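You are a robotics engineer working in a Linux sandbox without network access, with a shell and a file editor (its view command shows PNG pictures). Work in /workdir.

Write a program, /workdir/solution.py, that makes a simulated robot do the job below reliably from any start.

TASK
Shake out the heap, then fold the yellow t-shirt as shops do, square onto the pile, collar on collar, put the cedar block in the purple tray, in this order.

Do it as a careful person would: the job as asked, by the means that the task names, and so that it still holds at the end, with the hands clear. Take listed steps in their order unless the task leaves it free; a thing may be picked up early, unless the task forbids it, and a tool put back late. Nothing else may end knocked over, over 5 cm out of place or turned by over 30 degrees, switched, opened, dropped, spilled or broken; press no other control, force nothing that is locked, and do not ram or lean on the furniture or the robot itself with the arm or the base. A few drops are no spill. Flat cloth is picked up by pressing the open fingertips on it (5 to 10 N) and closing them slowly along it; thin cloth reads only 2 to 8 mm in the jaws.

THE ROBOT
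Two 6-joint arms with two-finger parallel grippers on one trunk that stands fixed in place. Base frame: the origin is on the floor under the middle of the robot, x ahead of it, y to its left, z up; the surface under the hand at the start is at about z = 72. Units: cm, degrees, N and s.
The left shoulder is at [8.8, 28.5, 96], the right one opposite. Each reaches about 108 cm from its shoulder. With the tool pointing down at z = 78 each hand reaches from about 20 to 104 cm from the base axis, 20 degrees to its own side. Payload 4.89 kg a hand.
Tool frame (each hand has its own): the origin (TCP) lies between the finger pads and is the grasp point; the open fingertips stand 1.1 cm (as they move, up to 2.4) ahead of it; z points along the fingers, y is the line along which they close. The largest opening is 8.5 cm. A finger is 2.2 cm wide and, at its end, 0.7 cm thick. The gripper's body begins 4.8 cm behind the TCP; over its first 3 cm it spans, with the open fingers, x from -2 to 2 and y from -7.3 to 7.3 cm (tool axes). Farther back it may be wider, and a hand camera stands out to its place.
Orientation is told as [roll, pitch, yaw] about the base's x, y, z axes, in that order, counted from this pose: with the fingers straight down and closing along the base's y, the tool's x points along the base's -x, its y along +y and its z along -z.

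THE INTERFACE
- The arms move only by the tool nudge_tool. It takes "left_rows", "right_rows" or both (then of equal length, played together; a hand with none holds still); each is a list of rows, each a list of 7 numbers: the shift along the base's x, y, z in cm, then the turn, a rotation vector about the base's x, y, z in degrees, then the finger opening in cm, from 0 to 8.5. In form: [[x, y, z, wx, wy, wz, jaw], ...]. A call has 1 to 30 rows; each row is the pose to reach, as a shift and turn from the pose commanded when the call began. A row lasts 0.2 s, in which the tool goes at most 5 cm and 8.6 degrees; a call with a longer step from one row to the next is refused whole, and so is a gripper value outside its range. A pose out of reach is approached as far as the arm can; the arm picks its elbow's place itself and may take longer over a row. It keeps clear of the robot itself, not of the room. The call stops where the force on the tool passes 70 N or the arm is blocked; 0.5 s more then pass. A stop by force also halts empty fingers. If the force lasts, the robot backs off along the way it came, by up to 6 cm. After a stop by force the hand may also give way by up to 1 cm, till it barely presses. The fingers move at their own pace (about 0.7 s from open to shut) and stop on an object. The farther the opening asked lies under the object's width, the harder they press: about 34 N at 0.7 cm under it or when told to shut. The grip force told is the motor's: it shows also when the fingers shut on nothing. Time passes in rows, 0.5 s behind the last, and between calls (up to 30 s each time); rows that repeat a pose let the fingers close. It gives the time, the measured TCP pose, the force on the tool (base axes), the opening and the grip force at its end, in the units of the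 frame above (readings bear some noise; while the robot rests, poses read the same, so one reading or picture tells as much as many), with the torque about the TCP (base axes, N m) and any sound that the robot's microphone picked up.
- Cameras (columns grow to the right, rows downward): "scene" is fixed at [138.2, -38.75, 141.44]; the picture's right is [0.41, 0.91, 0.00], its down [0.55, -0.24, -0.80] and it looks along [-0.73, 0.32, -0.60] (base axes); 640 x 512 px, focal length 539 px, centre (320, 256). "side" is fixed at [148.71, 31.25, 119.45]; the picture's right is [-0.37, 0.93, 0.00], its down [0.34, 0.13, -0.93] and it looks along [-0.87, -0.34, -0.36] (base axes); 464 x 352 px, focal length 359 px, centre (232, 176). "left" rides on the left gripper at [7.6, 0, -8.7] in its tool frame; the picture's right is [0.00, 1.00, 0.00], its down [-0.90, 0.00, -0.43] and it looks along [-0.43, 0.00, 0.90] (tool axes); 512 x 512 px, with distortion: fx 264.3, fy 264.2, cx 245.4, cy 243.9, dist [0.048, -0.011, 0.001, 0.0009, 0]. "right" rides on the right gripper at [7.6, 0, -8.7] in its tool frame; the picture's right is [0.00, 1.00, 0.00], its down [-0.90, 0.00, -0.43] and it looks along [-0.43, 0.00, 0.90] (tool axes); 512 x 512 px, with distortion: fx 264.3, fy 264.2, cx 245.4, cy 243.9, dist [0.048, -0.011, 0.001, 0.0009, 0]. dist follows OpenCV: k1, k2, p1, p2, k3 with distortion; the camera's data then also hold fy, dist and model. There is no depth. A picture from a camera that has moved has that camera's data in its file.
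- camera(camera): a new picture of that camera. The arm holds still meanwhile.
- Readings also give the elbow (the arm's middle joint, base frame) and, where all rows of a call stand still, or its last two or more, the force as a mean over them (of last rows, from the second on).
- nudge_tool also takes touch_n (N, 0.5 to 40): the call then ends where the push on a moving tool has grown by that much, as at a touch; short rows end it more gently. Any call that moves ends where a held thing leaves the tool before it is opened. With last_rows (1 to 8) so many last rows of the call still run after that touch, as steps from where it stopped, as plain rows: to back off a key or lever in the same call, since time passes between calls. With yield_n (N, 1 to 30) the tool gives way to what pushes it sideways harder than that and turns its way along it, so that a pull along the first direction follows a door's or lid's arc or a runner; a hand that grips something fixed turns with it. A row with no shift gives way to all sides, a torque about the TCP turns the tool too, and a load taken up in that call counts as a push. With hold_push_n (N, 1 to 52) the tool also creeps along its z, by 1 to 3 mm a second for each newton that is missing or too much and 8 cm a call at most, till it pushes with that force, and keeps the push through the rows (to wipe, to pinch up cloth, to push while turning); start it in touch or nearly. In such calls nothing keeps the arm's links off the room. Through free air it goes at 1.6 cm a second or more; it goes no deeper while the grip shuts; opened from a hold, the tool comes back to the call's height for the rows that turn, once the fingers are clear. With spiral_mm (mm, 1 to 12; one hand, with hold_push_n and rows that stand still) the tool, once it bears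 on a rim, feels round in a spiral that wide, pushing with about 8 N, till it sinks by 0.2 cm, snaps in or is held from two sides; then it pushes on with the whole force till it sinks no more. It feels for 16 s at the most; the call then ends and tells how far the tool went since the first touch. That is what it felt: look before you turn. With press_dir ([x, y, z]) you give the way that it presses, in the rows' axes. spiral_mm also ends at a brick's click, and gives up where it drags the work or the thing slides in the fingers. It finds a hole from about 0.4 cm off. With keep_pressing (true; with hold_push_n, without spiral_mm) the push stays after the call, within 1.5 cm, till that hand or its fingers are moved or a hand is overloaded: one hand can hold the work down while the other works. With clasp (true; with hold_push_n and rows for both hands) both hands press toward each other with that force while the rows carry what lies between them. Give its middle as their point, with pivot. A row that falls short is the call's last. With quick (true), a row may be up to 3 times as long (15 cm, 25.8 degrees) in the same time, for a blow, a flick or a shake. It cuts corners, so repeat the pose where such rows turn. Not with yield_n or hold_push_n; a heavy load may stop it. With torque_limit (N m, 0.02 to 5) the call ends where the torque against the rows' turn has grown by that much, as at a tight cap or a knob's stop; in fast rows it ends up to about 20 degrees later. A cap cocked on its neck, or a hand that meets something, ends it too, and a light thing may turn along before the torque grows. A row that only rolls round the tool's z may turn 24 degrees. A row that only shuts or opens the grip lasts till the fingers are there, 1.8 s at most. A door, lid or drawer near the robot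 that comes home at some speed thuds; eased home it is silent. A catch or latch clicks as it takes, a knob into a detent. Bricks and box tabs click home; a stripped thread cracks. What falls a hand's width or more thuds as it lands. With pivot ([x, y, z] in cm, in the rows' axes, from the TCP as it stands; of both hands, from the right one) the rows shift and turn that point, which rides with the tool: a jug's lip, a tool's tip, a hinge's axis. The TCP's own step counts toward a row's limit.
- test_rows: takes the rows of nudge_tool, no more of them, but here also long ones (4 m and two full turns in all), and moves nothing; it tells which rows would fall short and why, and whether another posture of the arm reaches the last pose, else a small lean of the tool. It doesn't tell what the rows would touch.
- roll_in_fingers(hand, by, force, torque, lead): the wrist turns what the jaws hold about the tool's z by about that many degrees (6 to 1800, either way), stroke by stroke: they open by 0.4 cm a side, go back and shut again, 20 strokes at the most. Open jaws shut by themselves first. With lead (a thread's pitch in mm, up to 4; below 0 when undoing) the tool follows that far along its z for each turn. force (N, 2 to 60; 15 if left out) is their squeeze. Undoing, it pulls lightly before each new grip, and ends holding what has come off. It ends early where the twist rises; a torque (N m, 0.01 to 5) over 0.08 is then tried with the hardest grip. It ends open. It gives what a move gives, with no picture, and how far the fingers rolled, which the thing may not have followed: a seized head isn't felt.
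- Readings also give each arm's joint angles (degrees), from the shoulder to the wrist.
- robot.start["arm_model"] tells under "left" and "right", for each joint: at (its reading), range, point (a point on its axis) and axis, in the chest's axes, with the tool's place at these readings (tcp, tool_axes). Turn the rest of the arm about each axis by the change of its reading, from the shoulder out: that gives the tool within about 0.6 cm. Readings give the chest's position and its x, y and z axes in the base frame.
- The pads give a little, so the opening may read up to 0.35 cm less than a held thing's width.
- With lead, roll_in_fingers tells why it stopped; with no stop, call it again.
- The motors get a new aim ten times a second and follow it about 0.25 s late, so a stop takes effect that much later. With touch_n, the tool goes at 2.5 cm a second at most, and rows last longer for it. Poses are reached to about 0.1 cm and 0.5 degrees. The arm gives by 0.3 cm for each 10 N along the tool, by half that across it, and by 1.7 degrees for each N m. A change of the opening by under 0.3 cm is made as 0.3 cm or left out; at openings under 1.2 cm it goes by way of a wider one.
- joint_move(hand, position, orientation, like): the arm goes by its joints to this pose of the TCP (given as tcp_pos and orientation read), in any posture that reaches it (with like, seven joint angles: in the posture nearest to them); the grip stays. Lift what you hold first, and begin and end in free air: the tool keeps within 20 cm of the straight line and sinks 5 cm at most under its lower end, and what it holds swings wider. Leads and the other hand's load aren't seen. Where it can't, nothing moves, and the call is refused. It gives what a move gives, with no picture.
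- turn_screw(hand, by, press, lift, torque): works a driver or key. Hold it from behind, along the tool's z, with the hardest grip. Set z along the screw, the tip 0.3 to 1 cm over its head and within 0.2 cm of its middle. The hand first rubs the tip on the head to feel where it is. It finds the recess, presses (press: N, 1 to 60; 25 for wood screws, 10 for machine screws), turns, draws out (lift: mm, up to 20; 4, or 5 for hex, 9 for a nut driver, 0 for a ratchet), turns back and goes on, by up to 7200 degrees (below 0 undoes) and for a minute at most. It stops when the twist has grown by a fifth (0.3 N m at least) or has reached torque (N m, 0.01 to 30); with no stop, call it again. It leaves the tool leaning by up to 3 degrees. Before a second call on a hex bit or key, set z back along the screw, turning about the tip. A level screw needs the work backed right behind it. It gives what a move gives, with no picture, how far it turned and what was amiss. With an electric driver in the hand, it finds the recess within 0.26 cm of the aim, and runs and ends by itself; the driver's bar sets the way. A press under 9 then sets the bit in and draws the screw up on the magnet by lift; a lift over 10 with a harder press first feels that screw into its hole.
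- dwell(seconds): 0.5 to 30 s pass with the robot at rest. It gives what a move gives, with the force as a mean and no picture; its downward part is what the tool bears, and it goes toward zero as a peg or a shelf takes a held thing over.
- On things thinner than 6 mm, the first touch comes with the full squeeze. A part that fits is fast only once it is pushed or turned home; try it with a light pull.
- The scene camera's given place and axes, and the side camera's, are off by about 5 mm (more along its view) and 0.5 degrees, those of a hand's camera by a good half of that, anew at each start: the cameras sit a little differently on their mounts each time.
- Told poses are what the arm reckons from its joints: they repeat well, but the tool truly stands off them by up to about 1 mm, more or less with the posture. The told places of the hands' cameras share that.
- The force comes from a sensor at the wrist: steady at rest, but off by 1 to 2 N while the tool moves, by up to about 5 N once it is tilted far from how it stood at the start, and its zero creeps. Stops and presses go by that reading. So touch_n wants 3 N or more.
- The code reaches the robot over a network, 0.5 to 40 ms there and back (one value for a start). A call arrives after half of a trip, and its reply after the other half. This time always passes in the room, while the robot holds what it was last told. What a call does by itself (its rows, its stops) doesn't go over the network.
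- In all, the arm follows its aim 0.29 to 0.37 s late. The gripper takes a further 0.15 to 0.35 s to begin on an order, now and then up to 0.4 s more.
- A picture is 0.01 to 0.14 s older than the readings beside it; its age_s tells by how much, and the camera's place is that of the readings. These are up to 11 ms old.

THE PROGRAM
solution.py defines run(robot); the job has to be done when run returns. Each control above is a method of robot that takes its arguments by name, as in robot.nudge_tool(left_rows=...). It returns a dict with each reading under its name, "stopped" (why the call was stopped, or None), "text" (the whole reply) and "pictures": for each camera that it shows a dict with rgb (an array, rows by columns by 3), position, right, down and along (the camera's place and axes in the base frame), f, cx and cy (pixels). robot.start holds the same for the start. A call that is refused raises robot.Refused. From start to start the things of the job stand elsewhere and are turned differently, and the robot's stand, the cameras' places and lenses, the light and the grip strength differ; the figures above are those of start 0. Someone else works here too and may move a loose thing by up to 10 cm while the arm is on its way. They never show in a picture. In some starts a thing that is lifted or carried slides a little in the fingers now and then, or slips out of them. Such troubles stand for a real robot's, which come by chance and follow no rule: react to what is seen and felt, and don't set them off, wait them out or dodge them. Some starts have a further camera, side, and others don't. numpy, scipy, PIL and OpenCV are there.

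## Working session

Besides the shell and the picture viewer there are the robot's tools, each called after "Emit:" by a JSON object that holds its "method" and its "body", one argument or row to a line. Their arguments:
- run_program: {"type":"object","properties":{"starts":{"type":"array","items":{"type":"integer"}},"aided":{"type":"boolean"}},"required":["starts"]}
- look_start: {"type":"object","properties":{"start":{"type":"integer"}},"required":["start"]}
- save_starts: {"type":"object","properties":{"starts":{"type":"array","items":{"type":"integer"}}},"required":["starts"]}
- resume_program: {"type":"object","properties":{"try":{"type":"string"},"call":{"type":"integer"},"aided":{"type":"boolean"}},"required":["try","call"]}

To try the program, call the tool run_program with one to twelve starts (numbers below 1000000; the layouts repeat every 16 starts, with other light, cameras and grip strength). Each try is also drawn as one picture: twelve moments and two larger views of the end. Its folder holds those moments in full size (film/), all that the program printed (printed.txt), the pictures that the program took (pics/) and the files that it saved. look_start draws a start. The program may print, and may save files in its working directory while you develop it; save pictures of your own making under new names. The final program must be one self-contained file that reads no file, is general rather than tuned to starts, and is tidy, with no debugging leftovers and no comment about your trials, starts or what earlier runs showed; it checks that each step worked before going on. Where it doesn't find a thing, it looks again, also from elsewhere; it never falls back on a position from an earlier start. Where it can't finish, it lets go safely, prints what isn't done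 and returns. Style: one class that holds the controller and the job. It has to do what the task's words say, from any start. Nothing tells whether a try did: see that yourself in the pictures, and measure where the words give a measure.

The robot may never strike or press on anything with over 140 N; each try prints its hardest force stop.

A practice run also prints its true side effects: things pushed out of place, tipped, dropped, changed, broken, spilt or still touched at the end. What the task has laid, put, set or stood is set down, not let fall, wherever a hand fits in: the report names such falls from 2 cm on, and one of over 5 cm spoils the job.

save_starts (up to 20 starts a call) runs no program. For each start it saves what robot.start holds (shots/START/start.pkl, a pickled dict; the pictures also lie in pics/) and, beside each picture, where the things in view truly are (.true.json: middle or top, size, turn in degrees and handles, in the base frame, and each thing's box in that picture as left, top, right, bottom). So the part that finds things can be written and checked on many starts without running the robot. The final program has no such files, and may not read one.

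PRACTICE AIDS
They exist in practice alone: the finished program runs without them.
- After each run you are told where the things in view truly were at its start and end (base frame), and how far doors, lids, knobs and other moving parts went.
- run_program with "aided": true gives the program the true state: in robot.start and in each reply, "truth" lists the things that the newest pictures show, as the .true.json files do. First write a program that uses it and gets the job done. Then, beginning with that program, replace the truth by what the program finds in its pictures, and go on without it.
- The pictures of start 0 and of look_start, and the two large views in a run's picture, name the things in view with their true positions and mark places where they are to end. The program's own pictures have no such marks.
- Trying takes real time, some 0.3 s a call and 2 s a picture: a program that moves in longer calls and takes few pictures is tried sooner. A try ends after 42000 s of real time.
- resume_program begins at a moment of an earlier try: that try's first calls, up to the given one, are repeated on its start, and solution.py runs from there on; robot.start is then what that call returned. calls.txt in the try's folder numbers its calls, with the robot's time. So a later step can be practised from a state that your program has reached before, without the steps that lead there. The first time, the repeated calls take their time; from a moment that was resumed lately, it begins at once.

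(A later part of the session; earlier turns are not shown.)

```bash
cd /workdir && sed -n 1,420p dev/main.py
```

```text
"""Shakes out a t-shirt, folds it as shops do, lays it on the pile and puts the block in the tray."""
import itertools

import cv2
import numpy as np
from scipy import ndimage, optimize
from scipy.spatial.transform import Rotation

HANDS = ("left", "right")
SIDE = {"left": 1.0, "right": -1.0}
OTHER = {"left": "right", "right": "left"}
BASE = {hand: np.array([6.0, 42.0 * SIDE[hand], 96.0]) for hand in HANDS}
TABLE = 72.0
AHEAD = np.array([1.0, 0.0])
UP = np.array([0.0, 0.0, 1.0])
TOOL_DOWN = np.diag([-1.0, 1.0, -1.0])

# A pose is a vector: the point between the fingertips, the yaw, the wrist's lean (x, y) and the opening.
TIP, XY, YAW, LEAN, JAW = slice(0, 3), slice(0, 2), 3, slice(4, 6), 6

# Pictures are redrawn on a level map of the room.
CELL = 0.25
CORNER = np.array([10.0, -95.0])
GRID = CORNER + CELL * np.stack(np.meshgrid(np.arange(500), np.arange(780), indexing="ij"), -1)

# Half of the flat shirt's outline, as (along from the hem, across from the middle).
SHIRT = np.array([(0, 0), (0, 15.5), (25, 16), (25.2, 18), (29, 19.8), (34, 18.8), (37, 15), (38, 13),
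                  (41.6, 6.5), (42.8, 5.2), (41.8, 2.5), (41.6, 0)])
LENGTH = SHIRT[:, 0].max()
HEM = 2 * SHIRT[1, 1]


def unit(v):
    v = np.asarray(v, float)
    return v / (np.linalg.norm(v, axis=-1, keepdims=True) + 1e-9)


def across(v):
    """The level vector turned a quarter to the left."""
    return np.array([-v[1], v[0]])


def heading(v):
    return float(np.degrees(np.arctan2(v[1], v[0])))


def direction(angle):
    return np.array([np.cos(np.radians(angle)), np.sin(np.radians(angle))])


def nearest(angle, to, period=360.0):
    """The angle, shifted by whole periods as near as can be to another."""
    return to + (angle - to + period / 2) % period - period / 2


def pose(xy, height, yaw=0.0, lean=(0.0, 0.0), jaw=0.0):
    return np.array([xy[0], xy[1], TABLE + height, yaw, lean[0], lean[1], jaw], float)


def shifted(p, xy=(0.0, 0.0), up=0.0, jaw=None):
    p = p + [xy[0], xy[1], up, 0, 0, 0, 0]
    if jaw is not None:
        p[JAW] = jaw
    return p


def rotation(p):
    return Rotation.from_rotvec([-p[5], p[4], 0.0], degrees=True) * Rotation.from_rotvec(UP * p[YAW], degrees=True)


def backward(p):
    """The unit vector from the fingertips to the wrist."""
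    tilt = np.radians(np.hypot(p[4], p[5]))
    return np.append(unit(p[LEAN]) * np.sin(tilt), np.cos(tilt))


def tcp(p):
    finger = np.sqrt(5.7 ** 2 - (max(p[JAW], 1.0) / 2 - 0.5) ** 2) - 3.2
    return p[TIP] + backward(p) * finger


def cells(points):
    """Map coordinates of level points, for sampling."""
    return np.moveaxis((np.asarray(points) - CORNER) / CELL, -1, 0)


def sample(image, points):
    return ndimage.map_coordinates(image, cells(points), order=1, mode="nearest")


def resampled(ring, step):
    """Evenly spaced points round a closed outline."""
    ring = np.vstack([ring, ring[:1]])
    run = np.append(0.0, np.cumsum(np.linalg.norm(np.diff(ring, axis=0), axis=1)))
    stops = np.linspace(0.0, run[-1], max(int(run[-1] / step), 8), endpoint=False)
    return np.stack([np.interp(stops, run, ring[:, k]) for k in (0, 1)], 1)


def outline(mask):
    """The outline of a region, counter-clockwise, a point every 0.4 cm."""
    rings = cv2.findContours(mask.astype(np.uint8), cv2.RETR_EXTERNAL, cv2.CHAIN_APPROX_NONE)[0]
    ring = CORNER + CELL * max(rings, key=len)[:, 0, ::-1]
    if cv2.contourArea(ring.astype(np.float32), oriented=True) < 0:
        ring = ring[::-1]
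    return resampled(ndimage.gaussian_filter1d(ring, 1.0, axis=0, mode="wrap"), 0.4)


def regions(mask, least, most=np.inf):
    """The connected regions with an area between two bounds (square cm), the largest first."""
    labels, _ = ndimage.label(mask)
    areas = np.bincount(labels.ravel())[1:] * CELL ** 2
    return [ndimage.binary_fill_holes(labels == k + 1) for k in np.argsort(-areas) if least <= areas[k] <= most]


def rectangle(mask):
    """A region's middle, its long axis, its length and its width."""
    box = cv2.boxPoints(cv2.minAreaRect(GRID[mask].astype(np.float32))).astype(float)
    short, long = sorted((box[1] - box[0], box[2] - box[1]), key=np.linalg.norm)
    return box.mean(0), unit(long), np.linalg.norm(long), np.linalg.norm(short)


def hull(mask):
    filled = np.zeros(mask.shape, np.uint8)
    cv2.fillConvexPoly(filled, cv2.convexHull(cv2.findNonZero(mask.astype(np.uint8))), 1)
    return filled > 0


def depth_in(mask):
    """How far each cell lies inside a region (cm)."""
    return cv2.distanceTransform(mask.astype(np.uint8), cv2.DIST_L2, cv2.DIST_MASK_PRECISE) * CELL


def placed(frame, points):
    """Points given as (along, across) in a frame (x, y, heading), on the table."""
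    along = direction(frame[2])
    return frame[:2] + np.asarray(points, float) @ np.array([along, across(along)])


def local(frame, points):
    along = direction(frame[2])
    return (points - frame[:2]) @ np.array([along, across(along)]).T


class ShirtFolder:
    """The controller of both arms, and the job."""

    def __init__(self, robot):
        self.robot = robot
        self.state = robot.start
        self.aim = {hand: self.measured(hand, pose(AHEAD, 0, jaw=min(self.width(hand), 8.5))) for hand in HANDS}
        self.table = (np.abs(GRID[..., 0] - 68) < 18) & (np.abs(GRID[..., 1]) < 25)
        self.room = self.pile = self.tray = self.block = self.shirt = None

    # ---- the arms

    def width(self, hand):
        return self.state[hand + "_grip_width"]

    def force(self, hand):
        return np.array(self.state[hand + "_contact_force"], float)

    def measured(self, hand, like):
        """The hand's pose as it reads, with the opening of another pose and its yaw near that one's."""
        turn = Rotation.from_euler("xyz", self.state[hand + "_orientation"], degrees=True)
        axis = turn.apply(UP)
        p = pose(AHEAD, 0, lean=unit(axis[:2]) * np.degrees(np.arccos(min(axis[2], 1.0))), jaw=like[JAW])
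        p[YAW] = nearest((rotation(p).inv() * turn).as_rotvec(degrees=True)[2], like[YAW])
        p[TIP] += self.state[hand + "_tcp_pos"] - tcp(p)
        return p

    @staticmethod
    def joints(hand, p):
        """The arm's wrist, the knuckle before it, its plane's normal and its span from the base."""
        tool = -backward(p)
        wrist = tcp(p) - 24.2 * tool
        flat = (wrist - BASE[hand])[:2]
        angle = heading(flat) + SIDE[hand] * np.degrees(np.arcsin(min(1.0, 13.4 / np.linalg.norm(flat))))
        left = np.append(across(direction(angle)), 0.0)
        knuckle = wrist - 10.0 * unit(np.cross(tool, left))
        return wrist, knuckle, left, knuckle + 13.4 * SIDE[hand] * left - BASE[hand]

    def spare(self, hand, p):
        """How much reach the arm has left (cm)."""
        return 81.6 - np.linalg.norm(self.joints(hand, p)[3])

    def twist(self, hand, p):
        """The angle of the arm's last joint."""
        wrist, knuckle, left, _ = self.joints(hand, p)
        link, facing = unit(wrist - knuckle), rotation(p).apply([1.0, 0.0, 0.0])
        angle = np.degrees(np.arctan2(np.cross(link, facing) @ backward(p), link @ facing))
        return nearest(angle, p[YAW] - heading(left) + 90)

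    def links(self, hand, p):
        """The arm as a chain of balls: their middles and radii."""
        wrist, knuckle, left, span = self.joints(hand, p)
        base, inward, link = BASE[hand], -SIDE[hand] * left, unit(wrist - knuckle)
        length = np.linalg.norm(span)
        along = np.clip((length ** 2 + 42.5 ** 2 - 39.2 ** 2) / (2 * length), -42.5, 42.5)
        elbow = base + unit(span) * along + np.cross(unit(span), left) * np.sqrt(42.5 ** 2 - along ** 2)
        lens_side, closing, tool = (rotation(p).as_matrix() @ TOOL_DOWN).T
        palm = tcp(p) - 7.5 * tool
        spread = closing * (1.5 + 0.42 * p[JAW])
        lens = palm + 7.6 * lens_side - 2.5 * tool
        parts = [(base + 13.8 * inward, elbow + 13.8 * inward, 6.0), (elbow, base + span, 5.0),
                 (base + span, knuckle + inward, 5.0), (knuckle - link, wrist + link, 5.0),
                 (wrist - tool, palm - 3 * tool, 4.8), (palm - spread, palm + spread, 2.6),
                 (lens, lens - 2 * tool, 3.2), (palm, p[TIP] - 1.5 * tool, 1.5 + 0.4 * p[JAW])]
        steps = np.linspace(0, 1, 12)[:, None]
        return np.vstack([a + steps * (b - a) for a, b, _ in parts]), np.repeat([r for *_, r in parts], len(steps))

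    def gap(self, poses):
        """The least gap between the two arms (cm)."""
        (p, r), (q, s) = (self.links(hand, poses[hand]) for hand in HANDS)
        return float((np.linalg.norm(p[:, None] - q[None], axis=2) - r[:, None] - s[None]).min())

    def margin(self, ways):
        """How well the arms can follow their ways together; below 0 they can't."""
        worst = np.inf
        for left, right in zip(ways["left"], ways["right"]):
            poses = {"left": left, "right": right}
            worst = min(worst, self.gap(poses))
            for hand, p in poses.items():
                worst = min(worst, 20 * self.spare(hand, p), (168 - abs(self.twist(hand, p))) / 2)
        return worst

    def reaching(self, hand, p, toward=None):
        """The pose, leant toward the arm's base no more than its reach needs."""
        if self.spare(hand, p) >= 0.6:
            return p
        toward = unit(BASE[hand][:2] - p[XY]) if toward is None else toward
        leant = p.copy()
        leant[LEAN] = 75.0 * toward
        low, high = 0.0, 1.0
        for _ in range(7):
            share = (low + high) / 2
            low, high = (low, share) if self.spare(hand, p + share * (leant - p)) >= 0.6 else (share, high)
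        return p + high * (leant - p)

    def play(self, paths, **options):
        """Plays one pose a row, and tells whether the hands got to the end."""
        count = max(len(path) for path in paths.values())
        for first in range(0, count, 30):
            rows, ends = {}, {}
            for hand, path in paths.items():
                part = (path + [path[-1]] * (count - len(path)))[first:first + 30]
                origin, undo = tcp(self.aim[hand]), rotation(self.aim[hand]).inv()
                rows[hand + "_rows"] = [np.r_[tcp(p) - origin, (rotation(p) * undo).as_rotvec(degrees=True),
                                              np.clip(p[JAW], 0.0, 8.5)].tolist() for p in part]
                ends[hand] = part[-1]
            self.state = self.robot.nudge_tool(**rows, **options)
            self.odd()  # dev
            found = {hand: self.measured(hand, end) for hand, end in ends.items()}
            arrived = not self.state["stopped"] and all(
                np.linalg.norm(found[hand][TIP] - end[TIP]) < 1.8 and np.abs(found[hand] - end)[3:6].max() < 7
                for hand, end in ends.items())
            self.aim.update(ends if arrived else found)
            if not arrived:
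                return False
        return True

    def rows(self, ways, step=4.8, turn=8.3):
        """Cuts the hands' ways (poses or lists of poses, passed together) into rows."""
        ways = {hand: way if isinstance(way, list) else [way] for hand, way in ways.items()}
        paths = {hand: [self.aim[hand]] for hand in ways}
        for k in range(max(len(way) for way in ways.values())):
            legs = {hand: (paths[hand][-1], way[min(k, len(way) - 1)]) for hand, way in ways.items()}
            for count in itertools.count(1):
                if all(self.short(a, b, count, step, turn) for a, b in legs.values()):
                    break
            for hand, (a, b) in legs.items():
                paths[hand] += list(np.linspace(a, b, count + 1)[1:])
        return {hand: path[1:] for hand, path in paths.items()}

    @staticmethod
    def short(a, b, count, step, turn):
        """Whether so many rows from one pose to another each keep within a shift and a turn."""
        if np.linalg.norm((b - a)[TIP]) > count * step:
            return False
        poses = np.linspace(a, b, count + 1)
        return all(np.linalg.norm(tcp(q) - tcp(p)) <= step
                   and np.degrees((rotation(q) * rotation(p).inv()).magnitude()) <= turn
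                   for p, q in zip(poses, poses[1:]))

    def move(self, ways, step=4.8, turn=8.3):
        """Takes the hands along their ways, leaning them where their reach needs it."""
        paths = {hand: [p if self.spare(hand, p) > 0.2 else self.reaching(hand, p) for p in path]
                 for hand, path in self.rows(ways, step, turn).items()}
        if not self.play(self.rows(paths, 4.95, 8.55)):
            raise RuntimeError("an arm was held up: %s" % self.state["stopped"])

    @staticmethod
    def rest(hand):
        return pose((50.0, 32.0 * SIDE[hand]), 30.0, jaw=4.0)

    def travel(self, goals, height=16.0):
        """Takes the hands to their goals over the things on the table and clear of each other."""
        goals = {**self.aim, **goals}

        def raised(poses):
            return {hand: self.reaching(hand, shifted(p, up=max(0.0, TABLE + height - p[2])))
                    for hand, p in poses.items()}

        start, end = raised(self.aim), raised(goals)
        rest = {hand: self.rest(hand) for hand in HANDS}
        detours = [[]] + [[{**start, hand: end[hand]}] for hand in HANDS]
        detours += [[{**start, hand: rest[hand]}, {**end, hand: rest[hand]}] for hand in HANDS]
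        detours += [[{**start, first: rest[first]}, rest, {**rest, last: end[last]}]
                    for first in HANDS for last in HANDS]
        choices = []
        for detour in detours:
            stops = [start, *detour, end]
            ways = {hand: [self.reaching(hand, p) for a, b in zip(stops, stops[1:])
                           for p in np.linspace(a[hand], b[hand], 6)[1:]] for hand in HANDS}
            choices.append((min(self.gap(dict(zip(HANDS, pair))) for pair in zip(*ways.values())), stops))
            if choices[-1][0] >= min(1.0, self.gap(start) - 0.1, self.gap(end) - 0.1):
                break
        stops = [self.aim, *max(choices, key=lambda choice: choice[0])[1], goals]
        stops = [b for a, b in zip(stops, stops[1:]) if any(np.abs(a[h] - b[h]).max() > 0.05 for h in HANDS)]
        if stops:
            self.move({hand: [stop[hand] for stop in stops] for hand in HANDS})

    # ---- the eyes

    @staticmethod
    def redrawn(picture, height):
        """A picture's colours on the map at some height, and how much each cell's view is worth."""
        rays = np.dstack([GRID, np.full(GRID.shape[:2], TABLE + height)]) - picture["position"]
        axes = np.array([picture["right"], picture["down"], picture["along"]])
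        x, y, depth = np.moveaxis((rays @ axes.T).astype(np.float32), -1, 0)
        x, y = (np.clip(c / np.maximum(depth, 1e-3), -1.5, 1.5) for c in (x, y))
        k1, k2, p1, p2, k3 = picture.get("dist", np.zeros(5))
        r2 = x * x + y * y
        gain = 1 + r2 * (k1 + r2 * (k2 + r2 * k3))
        u = (x * gain + 2 * p1 * x * y + p2 * (r2 + 2 * x * x)) * picture["f"] + picture["cx"]
        v = (y * gain + p1 * (r2 + 2 * y * y) + 2 * p2 * x * y) * picture.get("fy", picture["f"]) + picture["cy"]
        past_fingers = (y < 0.1) | ((np.abs(x) < 0.26) & (y < 0.5))
        seen = (depth > 1) & (u > 1) & (u < picture["rgb"].shape[1] - 2) & (v > 1) & past_fingers
        rgb = cv2.remap(picture["rgb"], u.astype(np.float32), v.astype(np.float32), cv2.INTER_LINEAR)
        return rgb.astype(np.float32) + 4, seen * (2500 / (np.maximum(depth, 1) ** 2 * (1 + r2))) ** 3

    def tints(self, pictures, height):
        """Redness, blueness and lightness against the table's, as logarithms, from several pictures."""
        total, weights = 0.0, 1e-9
        for picture in pictures:
            rgb, weight = self.redrawn(picture, height)
            tones = rgb[self.table & (weight > 0)][::7]
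            red, blue = np.log(tones[:, ::2] / tones[:, 1:2]).T
            tones = tones[(np.abs(red - 0.1) < 0.2) & (np.abs(blue + 0.22) < 0.22)]
            if len(tones):
                total = total + rgb / np.median(tones, axis=0) * weight[..., None]
                weights = weights + weight
        if np.ndim(weights) == 0:
            raise RuntimeError("the table is not in view")
        rgb = np.log(cv2.GaussianBlur((total + 1e-9) / weights[..., None], (0, 0), 0.7))
        return rgb[..., 0] - rgb[..., 1], rgb[..., 2] - rgb[..., 1], np.where(weights > 1e-8, rgb[..., 1], np.nan)

    def coloured(self, pictures, height):
        """Where the table shows yellow, red or purple, and where it is seen at all."""
        red, blue, light = self.tints(pictures, height)
        inside = depth_in(self.table) > 2.0
        masks = {"yellow": (blue < -0.33) & (red < 0.2 - 0.35 * blue) & (depth_in(~self.table) < 4.0),
                 "red": (red > 0.2) & (red > 0.15 - 0.45 * blue) & (blue < 0.3) & inside,
                 "purple": (blue > 0.35) & (red > 0.0) & inside}
        return {"seen": ~np.isnan(light), **{name: ndimage.binary_opening(mask) for name, mask in masks.items()}}

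    def pictures(self, hands=HANDS):
        return [self.robot.camera(camera=hand)["pictures"][hand] for hand in hands]

    def viewpoint(self, hand, spot, distance):
        """A pose from which the hand's camera looks down on a spot, as steeply as the arm can."""
        home = unit(BASE[hand][:2] - spot)
        for lean in range(0, 50, 5):
            p = pose(spot + 2.0 * AHEAD + home * (distance - 10) * np.sin(np.radians(lean)),
                     (distance - 10) * np.cos(np.radians(lean)), lean=home * lean, jaw=8.5)
            if self.spare(hand, p) > 0.6:
                break
        return p

    def look(self, spot, distance=52.0):
        """Pictures of a spot from both hands, side by side over it."""
        spot = np.clip(spot, (45.0, -25.0), (78.0, 25.0))
        self.travel({hand: self.viewpoint(hand, spot + (0.0, 14.0 * SIDE[hand]), distance) for hand in HANDS})
        return self.pictures()

    def look_closely(self, hand, spot, distance):
        """A picture of a spot from one hand, with the other at rest."""
        self.travel({hand: self.viewpoint(hand, spot, distance), OTHER[hand]: self.rest(OTHER[hand])})
        return self.pictures([hand])

    def survey(self):
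        """Finds the table, the things on it and the room that is free to work in."""
        pictures = []
        for x, y, lean in ((48, 26, 0), (48, 26, -30), (42, 42, 10), (58, 42, -15)):
            self.travel({hand: pose((x, y * SIDE[hand]), 54.0, lean=(lean, 0), jaw=8.5) for hand in HANDS})
            pictures += self.pictures()
            if len(pictures) >= 4 and self.chart(pictures):
                return
        raise RuntimeError("the shirt or the pile is not to be seen")

    def chart(self, pictures):
        red, blue, light = self.tints(pictures, 0.0)
        light = np.nan_to_num(light, nan=-9.0)
        rough = ndimage.uniform_filter(np.abs(light - ndimage.uniform_filter(light, 7)), 7)
        plain = (np.abs(red) < 0.07) & (np.abs(blue) < 0.11) & (np.abs(light) < 0.7) & (rough < 0.03)
        cores = regions(depth_in(plain) > 5.0, 500.0)
        if not cores:
            return False
        middle, axis, length, width = rectangle(depth_in(~cores[0]) < 5.5)
        self.table = (np.abs(local(np.append(middle, heading(axis)), GRID)) < (length / 2, width / 2)).all(2)
        masks = self.coloured(pictures, 1.5)
        shirts, piles = regions(masks["yellow"], 120.0), regions(masks["red"], 150.0)
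        trays, blocks = self.trays(masks), self.blocks(masks)
        if not shirts or not piles:
            return False
        self.shirt = shirts[0]
        self.tray = GRID[trays[0]].mean(0) if trays else None
        self.block = GRID[blocks[0]].mean(0) if blocks else None
        if self.pile is None:
            self.pile = np.append(GRID[piles[0]].mean(0), 0.0)
        taken = hull(piles[0] | trays[0] if trays else piles[0]) | (blocks[0] if blocks else False)
```

```bash
cd /workdir && sed -n 420,900p dev/main.py
```

```text
        taken = hull(piles[0] | trays[0] if trays else piles[0]) | (blocks[0] if blocks else False)
        self.room = self.table & (depth_in(~taken) > 3.0)
        return True

    @staticmethod
    def trays(masks):
        return regions(ndimage.binary_opening(masks["purple"], np.ones((7, 7))), 25.0)

    @staticmethod
    def blocks(masks):
        return [mask for mask in regions(masks["red"], 6.0, 50.0)
                if rectangle(mask)[2] < 9.0 and rectangle(mask)[3] > 1.8]

    def free_spot(self, size, wanted):
        """The middle of a free rectangle of the table, as near as can be to a wanted spot."""
        window = np.round(np.array(size) / CELL).astype(int)
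        blocked = ndimage.uniform_filter((~self.room).astype(np.float32), window) * size[0] * size[1]
        cost = np.linalg.norm(GRID - wanted, axis=2) + 0.5 * blocked
        return GRID[np.unravel_index(np.argmin(cost), cost.shape)]

    def measure_pile(self):
        """Takes the pile's middle and the heading of its collar from close above."""
        hand = "left" if self.pile[1] > 0 else "right"
        for distance in (42.0, 52.0):
            masks = self.coloured(self.look_closely(hand, self.pile[:2], distance), 3.5)
            for top in regions(masks["red"], 150.0)[:1]:
                middle, _, length, _ = rectangle(top)
                self.pile[:2] = middle
                if masks["seen"][depth_in(~top) < 1.0].all():
                    axis = self.side_axis(top)
                    along = (GRID[top] - middle) @ axis
                    notched = np.sum(along > along.max() - 1.5) < np.sum(along < along.min() + 1.5)
                    self.pile[2] = heading(axis if notched else -axis)
                    self.note('pile', self.pile, length, rectangle(top)[3])  # dev
                    return
        raise RuntimeError("the pile is not to be seen")

    @staticmethod
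    def side_axis(mask):
        """The direction of the line midway between an oblong region's long sides."""
        middle, axis, length, _ = rectangle(mask)
        points = local(np.append(middle, heading(axis)), GRID[mask])
        inner = points[np.abs(points[:, 0]) < length / 2 - 3.5]
        return direction(heading(axis) + np.degrees(np.arctan(np.polyfit(inner[:, 0], inner[:, 1], 1)[0])))

    def see_shirt(self, spot, height=0.4):
        """Takes the shirt's region from above a spot, going after it if it isn't all in view."""
        for attempt in range(4):
            pictures = self.look(spot, 52.0 + 4 * attempt)
            masks = self.coloured(pictures, height)
            found = regions(masks["yellow"], 120.0)
            if found:
                self.shirt = found[0]
                if masks["seen"][depth_in(~self.shirt) < 1.0].all():
                    break
            else:
                self.survey()
            spot = GRID[self.shirt].mean(0)
        self.snap(pictures, height)  # dev
        return pictures

    def fit(self, model, frame):
        """Fits an outline to the shirt. Gives its frame, how far cloth sticks out and how far it is missing."""
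        model = resampled(model, 0.8)
        outside = depth_in(~self.shirt) - depth_in(self.shirt)
        weight = np.where(np.abs(model[:, 1]) > HEM / 2 + 0.6, 0.3, 1.0)
        frame = optimize.least_squares(lambda f: weight * sample(outside, placed(f, model)), frame, loss="cauchy",
                                       f_scale=0.5, x_scale=(1, 1, 3), max_nfev=30).x
        ring = model.astype(np.float32)
        surplus = max(-cv2.pointPolygonTest(ring, tuple(p), True) for p in local(frame, outline(self.shirt)).tolist())
        return frame, surplus, float(np.max(sample(outside, placed(frame, model)) * np.sqrt(weight)))

    def hem(self):
        """The frame of the shirt, if a straight hem with square corners shows."""
        ring = outline(self.shirt)
        before, after = unit(ring - np.roll(ring, 8, 0)), unit(np.roll(ring, -8, 0) - ring)
        bend = np.degrees(np.arctan2(before[:, 0] * after[:, 1] - before[:, 1] * after[:, 0], (before * after).sum(1)))
        corners = np.flatnonzero((bend > 45) & (bend == ndimage.maximum_filter1d(bend, 17, mode="wrap")))
        outside = depth_in(~self.shirt) - depth_in(self.shirt)
        found = []
        for i, j in itertools.permutations(corners, 2):
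            edge = ring[j] - ring[i]
            if abs(np.linalg.norm(edge) - HEM) < 4.0 and (j - i) % len(ring) * 0.4 < HEM + 7.0:
                frame = np.append((ring[i] + ring[j]) / 2, heading(across(edge)))
                half = np.linalg.norm(edge) / 2
                model = [(0, w) for w in np.linspace(-half, half, 15)]
                model += [(s, side * half) for s in np.arange(2, 17, 2) for side in (1, -1)]
                found.append((np.abs(sample(outside, placed(frame, model))).mean(), frame, ring[[i, j]]))
        self.note('hems', [(round(e, 2), f) for e, f, c in found])  # dev
        error, frame, ends = min(found, key=lambda item: item[0], default=(np.inf, None, None))
        return (frame, ends) if error < 1.6 else (None, None)

    def shows_front(self, pictures, frame):
        """Whether the front's deep neckline shows under the collar."""
        along, side = np.meshgrid(np.arange(LENGTH - 11, LENGTH, 0.1), np.arange(-7, 7, 0.1), indexing="ij")
        angles = np.radians(np.linspace(-60, 60, 25))
        scores = []
        for picture in pictures:
            light = sample(np.log(self.redrawn(picture, 0.4)[0][..., :2].sum(2)), placed(frame, np.dstack([along, side])))
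            groove = ndimage.gaussian_filter(light, 7.0) - ndimage.gaussian_filter(light, 1.5)
            scores.append(max(np.percentile(ndimage.map_coordinates(
                groove, [(11 - top - deep * np.cos(angles)) * 10, (7 + shift + half * np.sin(angles)) * 10], order=1), 35)
                for top in np.arange(0.2, 2.3, 0.2) for deep in (4.6, 5.1, 5.6) for half in (5.0, 5.5, 6.0)
                for shift in np.arange(-1.2, 1.3, 0.4)))
        self.note('front', np.array(scores) * 1000)  # dev
        return np.mean(scores) > 0.02

    # ---- handling cloth

    def pinching(self, hand, spot, out, thick=0.2, jaw=4.0):
        """The pose with one fingertip on the cloth at a spot and the other on the table outside its edge."""
        for turned in (False, True):
            if turned:
                sideways = across(unit(BASE[hand][:2] - spot))
                out = sideways if sideways @ out > 0 else -sideways
            yaw = nearest(heading(out) - 90, -60 * SIDE[hand], 180.0)
            p = pose(spot + out * jaw / 2, thick / 2, yaw, out * np.degrees(0.6 * thick / jaw), jaw)
            if self.spare(hand, p) >= 0.6:
                break
        p = self.reaching(hand, p)
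        return shifted(p, up=1.1 * np.linalg.norm(np.cross(backward(p)[:2].tolist() + [0], np.append(out, 0)))), out

    def pinch(self, grips, press=7.0):
        """Presses the open fingertips down and sweeps the outer one in. Tells whether all hands hold cloth."""
        self.travel({hand: shifted(p, up=2.0) for hand, (p, _) in grips.items()}, 13.0)
        free = {hand: self.force(hand)[2] for hand in grips}
        goals = {hand: shifted(p, up=-0.25) for hand, (p, _) in grips.items()}
        for _ in range(5):
            self.move({hand: [p, p] for hand, p in goals.items()}, step=1.2)
            lack = {hand: press - (self.force(hand)[2] - free[hand]) for hand in grips}
            self.show('down')  # dev
            goals = {hand: shifted(p, up=-0.35 if lack[hand] > press - 1 else -lack[hand] / 33.0)
                     for hand, p in goals.items()}
            if all(-12.0 < lack[hand] < press - 2.0 for hand in grips):
                break
        paths = {}
        for hand, p in goals.items():
            out = grips[hand][1]
            openings = np.r_[np.linspace(p[JAW], 0.0, 6), 0.0, 0.0, 0.0]
            closed = np.minimum(p[JAW] - np.r_[p[JAW], openings[:-1]], p[JAW] - 0.5)
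            paths[hand] = [shifted(p, across(out) * 0.15 * (1 - k % 2) - out * closed[k] / 2, jaw=opening)
                           for k, opening in enumerate(openings)]
        self.play(paths)
        self.show('pinched')  # dev
        return self.holding(grips)

    def holding(self, hands):
        return all(self.width(hand) > 0.1 for hand in hands)

    def release(self, hands=HANDS, jaw=3.0):
        """Opens the fingers where they are and draws them out of the cloth."""
        ways = {}
        for hand in hands:
            p, back = shifted(self.aim[hand], jaw=max(jaw, self.aim[hand][JAW])), backward(self.aim[hand])
            ways[hand] = [shifted(p, up=0.2 * k) for k in range(1, 5)]
            ways[hand] += [shifted(p, back[:2] * out, 0.8 + rise + back[2] * out) for out, rise in ((2, 0), (6, 2))]
        self.move(ways)

    def corner_grip(self, hand, tip, inset=3.0, thick=0.3):
        """The pinch of the shirt's corner at a tip of its outline."""
        near = GRID[self.shirt]
        inward = unit(near[np.linalg.norm(near - tip, axis=1) < 6.0].mean(0) - tip)
        return self.pinching(hand, tip + inward * inset, -inward, thick)

    def far_ends(self):
        """The two points of the shirt's outline that lie farthest apart."""
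        ring = outline(self.shirt)
        apart = np.linalg.norm(ring[:, None] - ring[None], axis=2)
        return ring[list(np.unravel_index(np.argmax(apart), apart.shape))]

    def trailing_ends(self, drawn):
        """The two corners that hung lowest when the shirt was laid by drawing it in some direction."""
        ring = outline(self.shirt)
        ends = np.array([ring[np.argmax(ring @ (side * across(drawn) - drawn))] for side in (0.8, -0.8)])
        if np.linalg.norm(ends[0] - ends[1]) < 18.0:
            sides = ring[[np.argmax(ring @ across(drawn)), np.argmin(ring @ across(drawn))]]
            ends[1] = sides[np.argmax(np.linalg.norm(sides - ends[0], axis=1))]
        return ends

    def fetch(self, middle):
        """Draws the heap by its nearest end to where both hands reach it."""
        spot = GRID[self.shirt].mean(0)
        hand = "left" if spot[1] > middle[1] else "right"
        pictures = self.look_closely(hand, spot, 42.0)
        self.shirt = next(iter(regions(self.coloured(pictures, 0.8)["yellow"], 120.0)), self.shirt)
        self.snap(pictures, 0.8)  # dev
        goal = middle - (0.0, 16.0 * SIDE[hand])
        tip = min(self.far_ends(), key=lambda end: -SIDE[hand] * (spot - end)[1])
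        self.travel({OTHER[hand]: pose((35.0, -45.0 * SIDE[hand]), 30.0, jaw=4.0)})
        if self.pinch({hand: self.corner_grip(hand, tip, thick=0.6)}):
            start = self.aim[hand]
            yaw = start[YAW] + nearest(heading(goal - tip) - heading(tip - spot), 0.0)
            way = np.linspace(shifted(start, up=5.0), pose(goal, 4.0, np.clip(yaw, -60 * SIDE[hand] - 80,
                                                                               -60 * SIDE[hand] + 80)), 8)
            self.move({hand: [self.reaching(hand, p) for p in [*way, shifted(way[-1], up=-3.0)]]}, step=4.0)
        self.release([hand], 4.0)

    def held_way(self, hands, held, stops, half):
        """The hands' poses while they hold an edge: each stop is its middle, its heading and its height."""
        start = heading(held[hands[0]][XY] - held[hands[1]][XY])
        ways = {hand: [] for hand in hands}
        for middle, angle, height in stops:
            for hand, side in zip(hands, (half, -half)):
                p = pose(middle + side * direction(angle), height, held[hand][YAW] + nearest(angle - start, 0.0))
                ways[hand].append(self.reaching(hand, p))
        return ways

    def lay_out(self, ends, options, length):
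        """Lifts the shirt by two corners, pulls it taut, shakes it and lays it down by drawing it along.

        Each option is (the corner for the left hand, the middle of the place, the direction to draw in).
        Gives that direction, or None if the shirt didn't stay in both hands.
        """
        plans = []
        for corner, middle, drawn in options:
            grips = {"left": self.corner_grip("left", ends[corner]), "right": self.corner_grip("right", ends[1 - corner])}
            edge = grips["left"][0][XY] - grips["right"][0][XY]
            for line in (across(drawn), -across(drawn)):
                turn = nearest(heading(line) - heading(edge), 0.0)
                if line[1] < -0.5 or abs(turn) > 125:
                    continue
                first, last = middle - drawn * (length / 2 + 1.0), middle + drawn * (length / 2 - 2.0)
                here, angle = ends.mean(0), heading(edge)
                stops = [(here, angle, 8.0), (here, angle, 24.0), ((here + middle) / 2, angle + turn / 3, 47.0),
                         ((middle + first) / 2, angle + turn, 47.0), (first, angle + turn, length + 2.0)]
                stops += [(first + f * (last - first), angle + turn, (1 - f) * (length - 4.0) + 1.0)
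                          for f in np.linspace(0.1, 1.0, 5)]
                for flips in itertools.product((0, 180), repeat=2):
                    held = {hand: grips[hand][0] + np.eye(7)[YAW] * flip * np.sign(-60 * SIDE[hand] - grips[hand][0][YAW])
                            for hand, flip in zip(HANDS, flips)}
                    ways = self.held_way(HANDS, held, stops[::2] + stops[-1:], min(np.linalg.norm(edge) / 2, 15.0))
                    margin = self.margin({hand: [held[hand]] + ways[hand] for hand in HANDS})
                    plans.append((min(margin, 5.0) - abs(turn) / 100, {h: (held[h], grips[h][1]) for h in HANDS}, stops, drawn))
                    if margin > 3.0:
                        break
        self.note('plans', np.array([p[0] for p in plans]))  # dev
        _, grips, stops, drawn = max(plans, key=lambda plan: plan[0])
        if not self.pinch(grips):
            self.release()
            return None
        held = dict(self.aim)
        half = np.linalg.norm(held["left"][XY] - held["right"][XY]) / 2
        self.move(self.held_way(HANDS, held, stops[:4], max(half - 0.5, 10.0)))
        self.show('lifted')  # dev
        if self.holding(HANDS):
            half = self.stretch() - 0.3
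            self.peek()  # dev
            self.shake(drawn)
        self.peek()  # dev
        kept = self.holding(HANDS)
        self.move(self.held_way(HANDS, held, stops[4:], half), step=4.0)
        self.show('laid')  # dev
        self.release(jaw=4.0)
        return drawn if kept else None

    def stretch(self):
        """Moves the hands apart until the cloth between them is taut. Gives half their distance."""
        line = self.aim["left"][XY] - self.aim["right"][XY]
        room = max(24.0 - np.linalg.norm(line) / 2, 0.5)
        ways = {hand: [self.reaching(hand, shifted(self.aim[hand], SIDE[hand] * unit(line) * room * f))
                       for f in (0.25, 0.5, 0.75, 1.0)] for hand in HANDS}
        self.play(self.rows(ways, step=0.5), touch_n=3.5)
        self.show('taut')  # dev
        return np.linalg.norm(self.aim["left"][XY] - self.aim["right"][XY]) / 2

    def shake(self, way):
        """Flaps the hanging shirt to and fro, then lets it come to rest."""
        line = unit(self.aim["left"][XY] - self.aim["right"][XY])
        beats = [(4, -5), (4, -5), (-4, 0), (-4, 0), (4, -6), (-3, 0), (3, -6), (-3, 0), (0, -6), (0, 0)] + [(0, 0)] * 4
        self.play({hand: [self.reaching(hand, shifted(self.aim[hand], way * out * 0.8 - SIDE[hand] * line * 0.5, up))
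                          for out, up in beats] for hand in HANDS}, quick=True)
        self.show('shaken')  # dev

    # ---- the job

    def shake_out(self):
        """Gets the shirt flat and face down, its hem the way that the pile's collar points. Gives its frame."""
        wanted = AHEAD * np.sign(direction(self.pile[2])[0])
        lengthwise, sideways = self.free_spot((46, 44), (62, 0)), self.free_spot((35, 48), (58, 0))
        self.note('places', lengthwise, sideways, 'wanted', wanted)  # dev
        flat = np.vstack([SHIRT, SHIRT[-2:0:-1] * (1, -1)])
        drawn = None
        for _ in range(14):
            spot = GRID[self.shirt].mean(0)
            if np.linalg.norm(spot - lengthwise) > 20.0:
                self.fetch(lengthwise)
                drawn, spot = None, lengthwise
            pictures = self.see_shirt(spot if drawn is None else lengthwise if drawn[0] else sideways)
            if np.linalg.norm(GRID[self.shirt].mean(0) - lengthwise) > 20.0:
                continue
            frame, ends = self.hem()
            if frame is None:
                ends = self.far_ends() if drawn is None else self.trailing_ends(drawn)
                options = [(corner, lengthwise, way) for corner in (0, 1) for way in (AHEAD, -AHEAD)]
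                drawn = self.lay_out(ends, options, 36.0)
                continue
            frame, surplus, missing = self.fit(flat, frame)
            self.note('flat', frame, surplus, missing)  # dev
            options = [(corner, sideways, across(way)) for corner in (0, 1) for way in (AHEAD, -AHEAD)]
            if surplus < 3.0 and missing < 2.5:
                front = self.shows_front(pictures, frame)
                if not front and direction(frame[2]) @ wanted < -0.95:
                    return frame
                corner = int(front != (wanted[0] < 0))
                if unit(ends[corner] - ends[1 - corner])[1] > -0.4:
                    options = [(corner, lengthwise, wanted)]
            drawn = self.lay_out(ends, options, LENGTH)
        raise RuntimeError("the shirt would not lie flat")
```

```bash
cd /workdir && cat dev/dev.py dev/r1.py dev/snaps.py dev/show.py dev/util.py dev/mock.py dev/t4.py; ls runs
```

```text
import time
T0 = time.time()
np.set_printoptions(precision=1, suppress=True, linewidth=200)
def _note(self, *a):
    with open('log.txt', 'a') as f:
        print(f'[{time.time()-T0:5.0f} {self.state["clock"]:5.1f}]', *[np.round(x, 1).tolist() if isinstance(x, np.ndarray) else round(float(x), 2) if isinstance(x, (float, np.floating)) else x for x in a], file=f)
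def _show(self, tag):
    self.note(' ', tag, *[x for h in HANDS for x in ('|', str(self.measured(h, self.aim[h])[:6]).replace('  ',' ').replace('  ',' '), 'F', self.force(h), 'w', self.width(h), 'j', round(self.state[h+'_joint angles'][6]), round(self.twist(h,self.aim[h])))])
def _odd(self):
    odd = [l for l in self.state['text'].split('\n') if not l.startswith(('clock', 'left_', 'right_', 'chest', 'left joints', 'right joints')) and 'as was asked' not in l]
    if odd: self.note('    !', ' / '.join(odd)[:240])
def _snap(self, pictures, height, mid=None):
    self.n = getattr(self, 'n', 0) + 1
    rgb, w = self.redrawn(pictures[0], height)
    for p in pictures[1:]:
        r2, w2 = self.redrawn(p, height); rgb = np.where((w2 > w)[..., None], r2, rgb); w = np.maximum(w, w2)
    im = np.clip(rgb - 4, 0, 255).astype(np.uint8); im[w == 0] //= 2
    edge = ndimage.binary_dilation(self.shirt, iterations=2) & ~ndimage.binary_dilation(self.shirt); im[edge] = (0, 0, 255)
    c = cells(GRID[self.shirt].mean(0) if mid is None else mid).astype(int); im = np.pad(im, ((120, 120), (120, 120), (0, 0)))
    im = np.ascontiguousarray(im[c[0]:c[0] + 240, c[1]:c[1] + 240][::-1, ::-1, ::-1])
    cv2.putText(im, f'{self.n} t{self.state["clock"]:.0f}', (2, 12), 0, .4, (255, 0, 0), 1)
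    cv2.imwrite(f'snap_{self.n:02d}.png', im); self.note('snap', self.n, GRID[self.shirt].mean(0), int(self.shirt.sum() * CELL ** 2))
def _peek(self):
    self.robot.camera(camera='side' if 'side' in self.robot.start['pictures'] and self.robot.start['pictures']['side']['position'][0] > 100 else 'scene')
ShirtFolder.note, ShirtFolder.show, ShirtFolder.odd, ShirtFolder.snap, ShirtFolder.peek = _note, _show, _odd, _snap, _peek
def run(robot):
    b = ShirtFolder(robot)
    b.survey(); b.note('chart', b.pile, b.tray, b.block)
    b.measure_pile()
    b.note('done', b.shake_out())
import sys; sys.path.insert(0,'/workdir/dev')
from util import *
# snaps.py run first last starts...
run,a,b=sys.argv[1],int(sys.argv[2]),int(sys.argv[3]); rows=[]
for d in ([f'runs/{run}_start{s}' for s in sys.argv[4:]] or sorted(glob.glob(f'runs/{run}_start*'),key=lambda d:int(d.split('start')[1]))):
    fs=sorted(glob.glob(d+'/snap_*.png')); fs=fs[a:b] if b else fs[a:]
    ims=[cv2.imread(f)[:,:,::-1].copy() for f in fs]; n=(b-a)
    ims+=[np.zeros((240,240,3),np.uint8)]*(n-len(ims))
    cv2.putText(ims[0],d.split('start')[1],(2,232),0,.6,(0,255,0),2); rows.append(np.hstack(ims))
save('dev/o.png',np.vstack(rows))
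import sys; sys.path.insert(0,'/workdir/dev')
from util import *
# show.py out cols size files...
fs=sys.argv[3:]
ims=[]
for f in fs:
    im=cv2.imread(f)[:,:,::-1].copy(); h=int(sys.argv[2]); im=cv2.resize(im,(im.shape[1]*h//im.shape[0],h),interpolation=cv2.INTER_AREA)
    cv2.putText(im,f.split('runs/')[-1].replace('/pics','').replace('.png',''),(4,14),0,.45,(0,255,0),1); ims.append(im)
save('/workdir/dev/o.png',montage(ims,int(sys.argv[1])))
import pickle,cv2,numpy as np,json,glob,os
def project(p,P):
    d=np.asarray(P,float)-np.asarray(p['position'])
    z=d@np.asarray(p['along']); x=d@np.asarray(p['right'])/z; y=d@np.asarray(p['down'])/z
    if 'dist' in p:
        k1,k2,p1,p2,k3=p['dist']; r=x*x+y*y; g=1+k1*r+k2*r*r+k3*r**3
        x,y=x*g+2*p1*x*y+p2*(r+2*x*x), y*g+p1*(r+2*y*y)+2*p2*x*y
        z=np.where(r>2.5,-1,z)
    u=x*p['f']+p['cx']; v=y*p.get('fy',p['f'])+p['cy']
    return np.stack([np.where(z>0,u,-1),np.where(z>0,v,-1)],-1)
def ortho(p,z=72,x0=20,x1=135,y0=-80,y1=90,res=0.25):
    xs=np.arange(x1,x0,-res); ys=np.arange(y1,y0,-res)
    X,Y=np.meshgrid(xs,ys,indexing='ij')
    uv=project(p,np.stack([X,Y,np.full_like(X,z)],-1)).astype(np.float32)
    return cv2.remap(p['rgb'],uv[...,0],uv[...,1],cv2.INTER_CUBIC)
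def grid(im,x1,y1,res,step=10):
    im=im.copy();H,W=im.shape[:2]
    for x in range(0,200,step):
        r=int((x1-x)/res)
        if 0<=r<H: cv2.line(im,(0,r),(8,r),(0,255,0),1); cv2.putText(im,str(x),(10,r+4),0,.35,(0,255,0),1)
    for y in range(-200,200,step):
        c=int((y1-y)/res)
        if 0<=c<W: cv2.line(im,(c,0),(c,8),(0,255,0),1); cv2.putText(im,str(y),(c-8,20),0,.35,(0,255,0),1)
    return im
def loadpic(f):
    p=json.load(open(f[:-4]+'.json')); p['rgb']=cv2.imread(f)[:,:,::-1].copy(); return p
def montage(ims,n,size=None):
    if size: ims=[cv2.resize(i,size,interpolation=cv2.INTER_AREA) for i in ims]
    H=max(i.shape[0] for i in ims);W=max(i.shape[1] for i in ims)
    ims=[np.pad(i,((0,H-i.shape[0]),(0,W-i.shape[1]),(0,0))) for i in ims]
    while len(ims)%n: ims.append(np.zeros_like(ims[0]))
    return np.vstack([np.hstack(ims[i:i+n]) for i in range(0,len(ims),n)])
def save(f,im): cv2.imwrite(f,np.ascontiguousarray(im[:,:,::-1]))
import sys,time,pickle; sys.path.insert(0,'/workdir/dev')
from main import *
import main
np.set_printoptions(precision=1,suppress=True,linewidth=200)
class Mock:
    class Refused(Exception): pass
    def __init__(s,k):
        s.start=pickle.load(open(f'/workdir/shots/{k}/start.pkl','rb')); s.st=dict(s.start); s.st['stopped']=None; s.st['text']=''
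        s.P={h:np.array(s.st[h+'_tcp_pos'],float) for h in HANDS}; s.R={h:Rotation.from_euler('xyz',s.st[h+'_orientation'],degrees=True) for h in HANDS}
        s.J={h:8.5 for h in HANDS}; s.worst=[99,99,0]; s.floor=72.2; s.check=True
    def nudge_tool(s,quick=False,touch_n=None,**k):
        n=len(next(iter(k.values()))); assert n<=30
        if touch_n: n=min(n,2)
        P0=dict(s.P); R0=dict(s.R)
        for i in range(n):
            for h in HANDS:
                if h+'_rows' in k:
                    r=np.array(k[h+'_rows'][i]); p=P0[h]+r[:3]; R=Rotation.from_rotvec(r[3:6],degrees=True)*R0[h]; f=3 if quick else 1
                    assert np.linalg.norm(p-s.P[h])<=5*f and np.degrees((R*s.R[h].inv()).magnitude())<=8.6*f,('step',h,i,p-s.P[h])
                    s.P[h],s.R[h],s.J[h]=p,R,r[6]
                s.st[h+'_tcp_pos']=s.P[h].tolist(); s.st[h+'_orientation']=s.R[h].as_euler('xyz',degrees=True).tolist()
            s.b.state=s.st
            s.q={h:s.b.measured(h,shifted(getattr(s,'q',s.b.aim)[h],jaw=s.J[h])) for h in HANDS}
            if s.check:
                s.worst=[min(s.worst[0],s.b.gap(s.q)),min(s.worst[1],*[s.b.spare(h,s.q[h]) for h in HANDS]),max(s.worst[2],*[abs(s.b.twist(h,s.q[h])) for h in HANDS])]
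        for h in HANDS:
            s.st[h+'_contact_force']=[0,0,max(0,33*(s.floor-s.q[h][2]))]; s.st[h+'_grip_width']=max(s.J[h],.4)
        s.st['clock']+=n*.2+.5; s.st['stopped']='touch' if touch_n else None
        return dict(s.st)
    def report(s,tag):
        print(f'   {tag:12s} t{s.st["clock"]:5.1f} gap {s.worst[0]:5.1f} spare {s.worst[1]:5.1f} twist {s.worst[2]:4.0f}', '  <<<<' if s.worst[0]<0 or s.worst[1]<0 or s.worst[2]>173 else ''); s.worst=[99,99,0]
def poly(frame,pts):
    m=np.zeros(GRID.shape[:2],np.uint8); cv2.fillPoly(m,[np.round(cells(placed(np.array(frame,float),pts)).T[:,::-1]).astype(np.int32)],1); return m>0
FLAT=np.vstack([SHIRT, SHIRT[-2:0:-1] * (1, -1)])
for n in ('note','show','odd','snap','peek'): setattr(ShirtFolder,n,lambda s,*a:None)
def make(k):
    from util import loadpic,glob
    r=Mock(k); b=ShirtFolder(r); r.b=b
    fs=[f for f in sorted(glob.glob(f'/workdir/runs/010_start{k}/pics/*.png')) if '000_' not in f]; pics=[loadpic(f) for f in fs]
    q=[pics[0:2],pics[2:4],[pics[7]],[pics[6]]]
    b.pictures=lambda hands=HANDS:q.pop(0) if q else None
    b.survey(); b.measure_pile(); r.report('survey')
    return r,b
from mock import *
for k in map(int,sys.argv[1:]):
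    print(k); r,b=make(k); ShirtFolder.note=lambda s,*a:print('     ',*a) if a[0]=='plans' else None
    L,S=b.free_spot((46, 44), (62, 0)), b.free_spot((35, 48), (58, 0)); wanted = AHEAD * np.sign(direction(b.pile[2])[0])
    b.fetch(L); r.report('fetch'); b.look(L); r.report('look')
    b.shirt=poly((*L,100),[(-15,0),(0,-10),(15,0),(0,10)]); t=time.process_time()
    d=b.lay_out(b.far_ends(),[(c,L,w) for c in (0,1) for w in (AHEAD,-AHEAD)],36.); r.report(f'sleeves {d}'); b.look(L)
    b.shirt=poly((*(L-d*10),heading(d)),FLAT*(.6,1)); f,ends=b.hem()
    d=b.lay_out(ends,[(c,S,across(w)) for c in (0,1) for w in (AHEAD,-AHEAD)],LENGTH); r.report(f'side {d}')
    for c in (0,1):
        b.look(S); b.shirt=poly((*(S+d*21.4),heading(-d)),FLAT); f,ends=b.hem()
        b.lay_out(ends,[(c,L,wanted)],LENGTH); r.report(f'final {c}')
    print(time.process_time()-t)
002_start0
003_start0
003_start2
003_start5
003_start8
004_start0
004_start2
004_start5
004_start8
005_start0
006_start0
007_start0
008_start0
009_start0
010_start0
010_start1
010_start10
010_start11
010_start13
010_start14
010_start2
010_start3
010_start4
010_start5
010_start6
010_start9
011_start0
011_start1
011_start14
011_start3
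011_start5
011_start9
```

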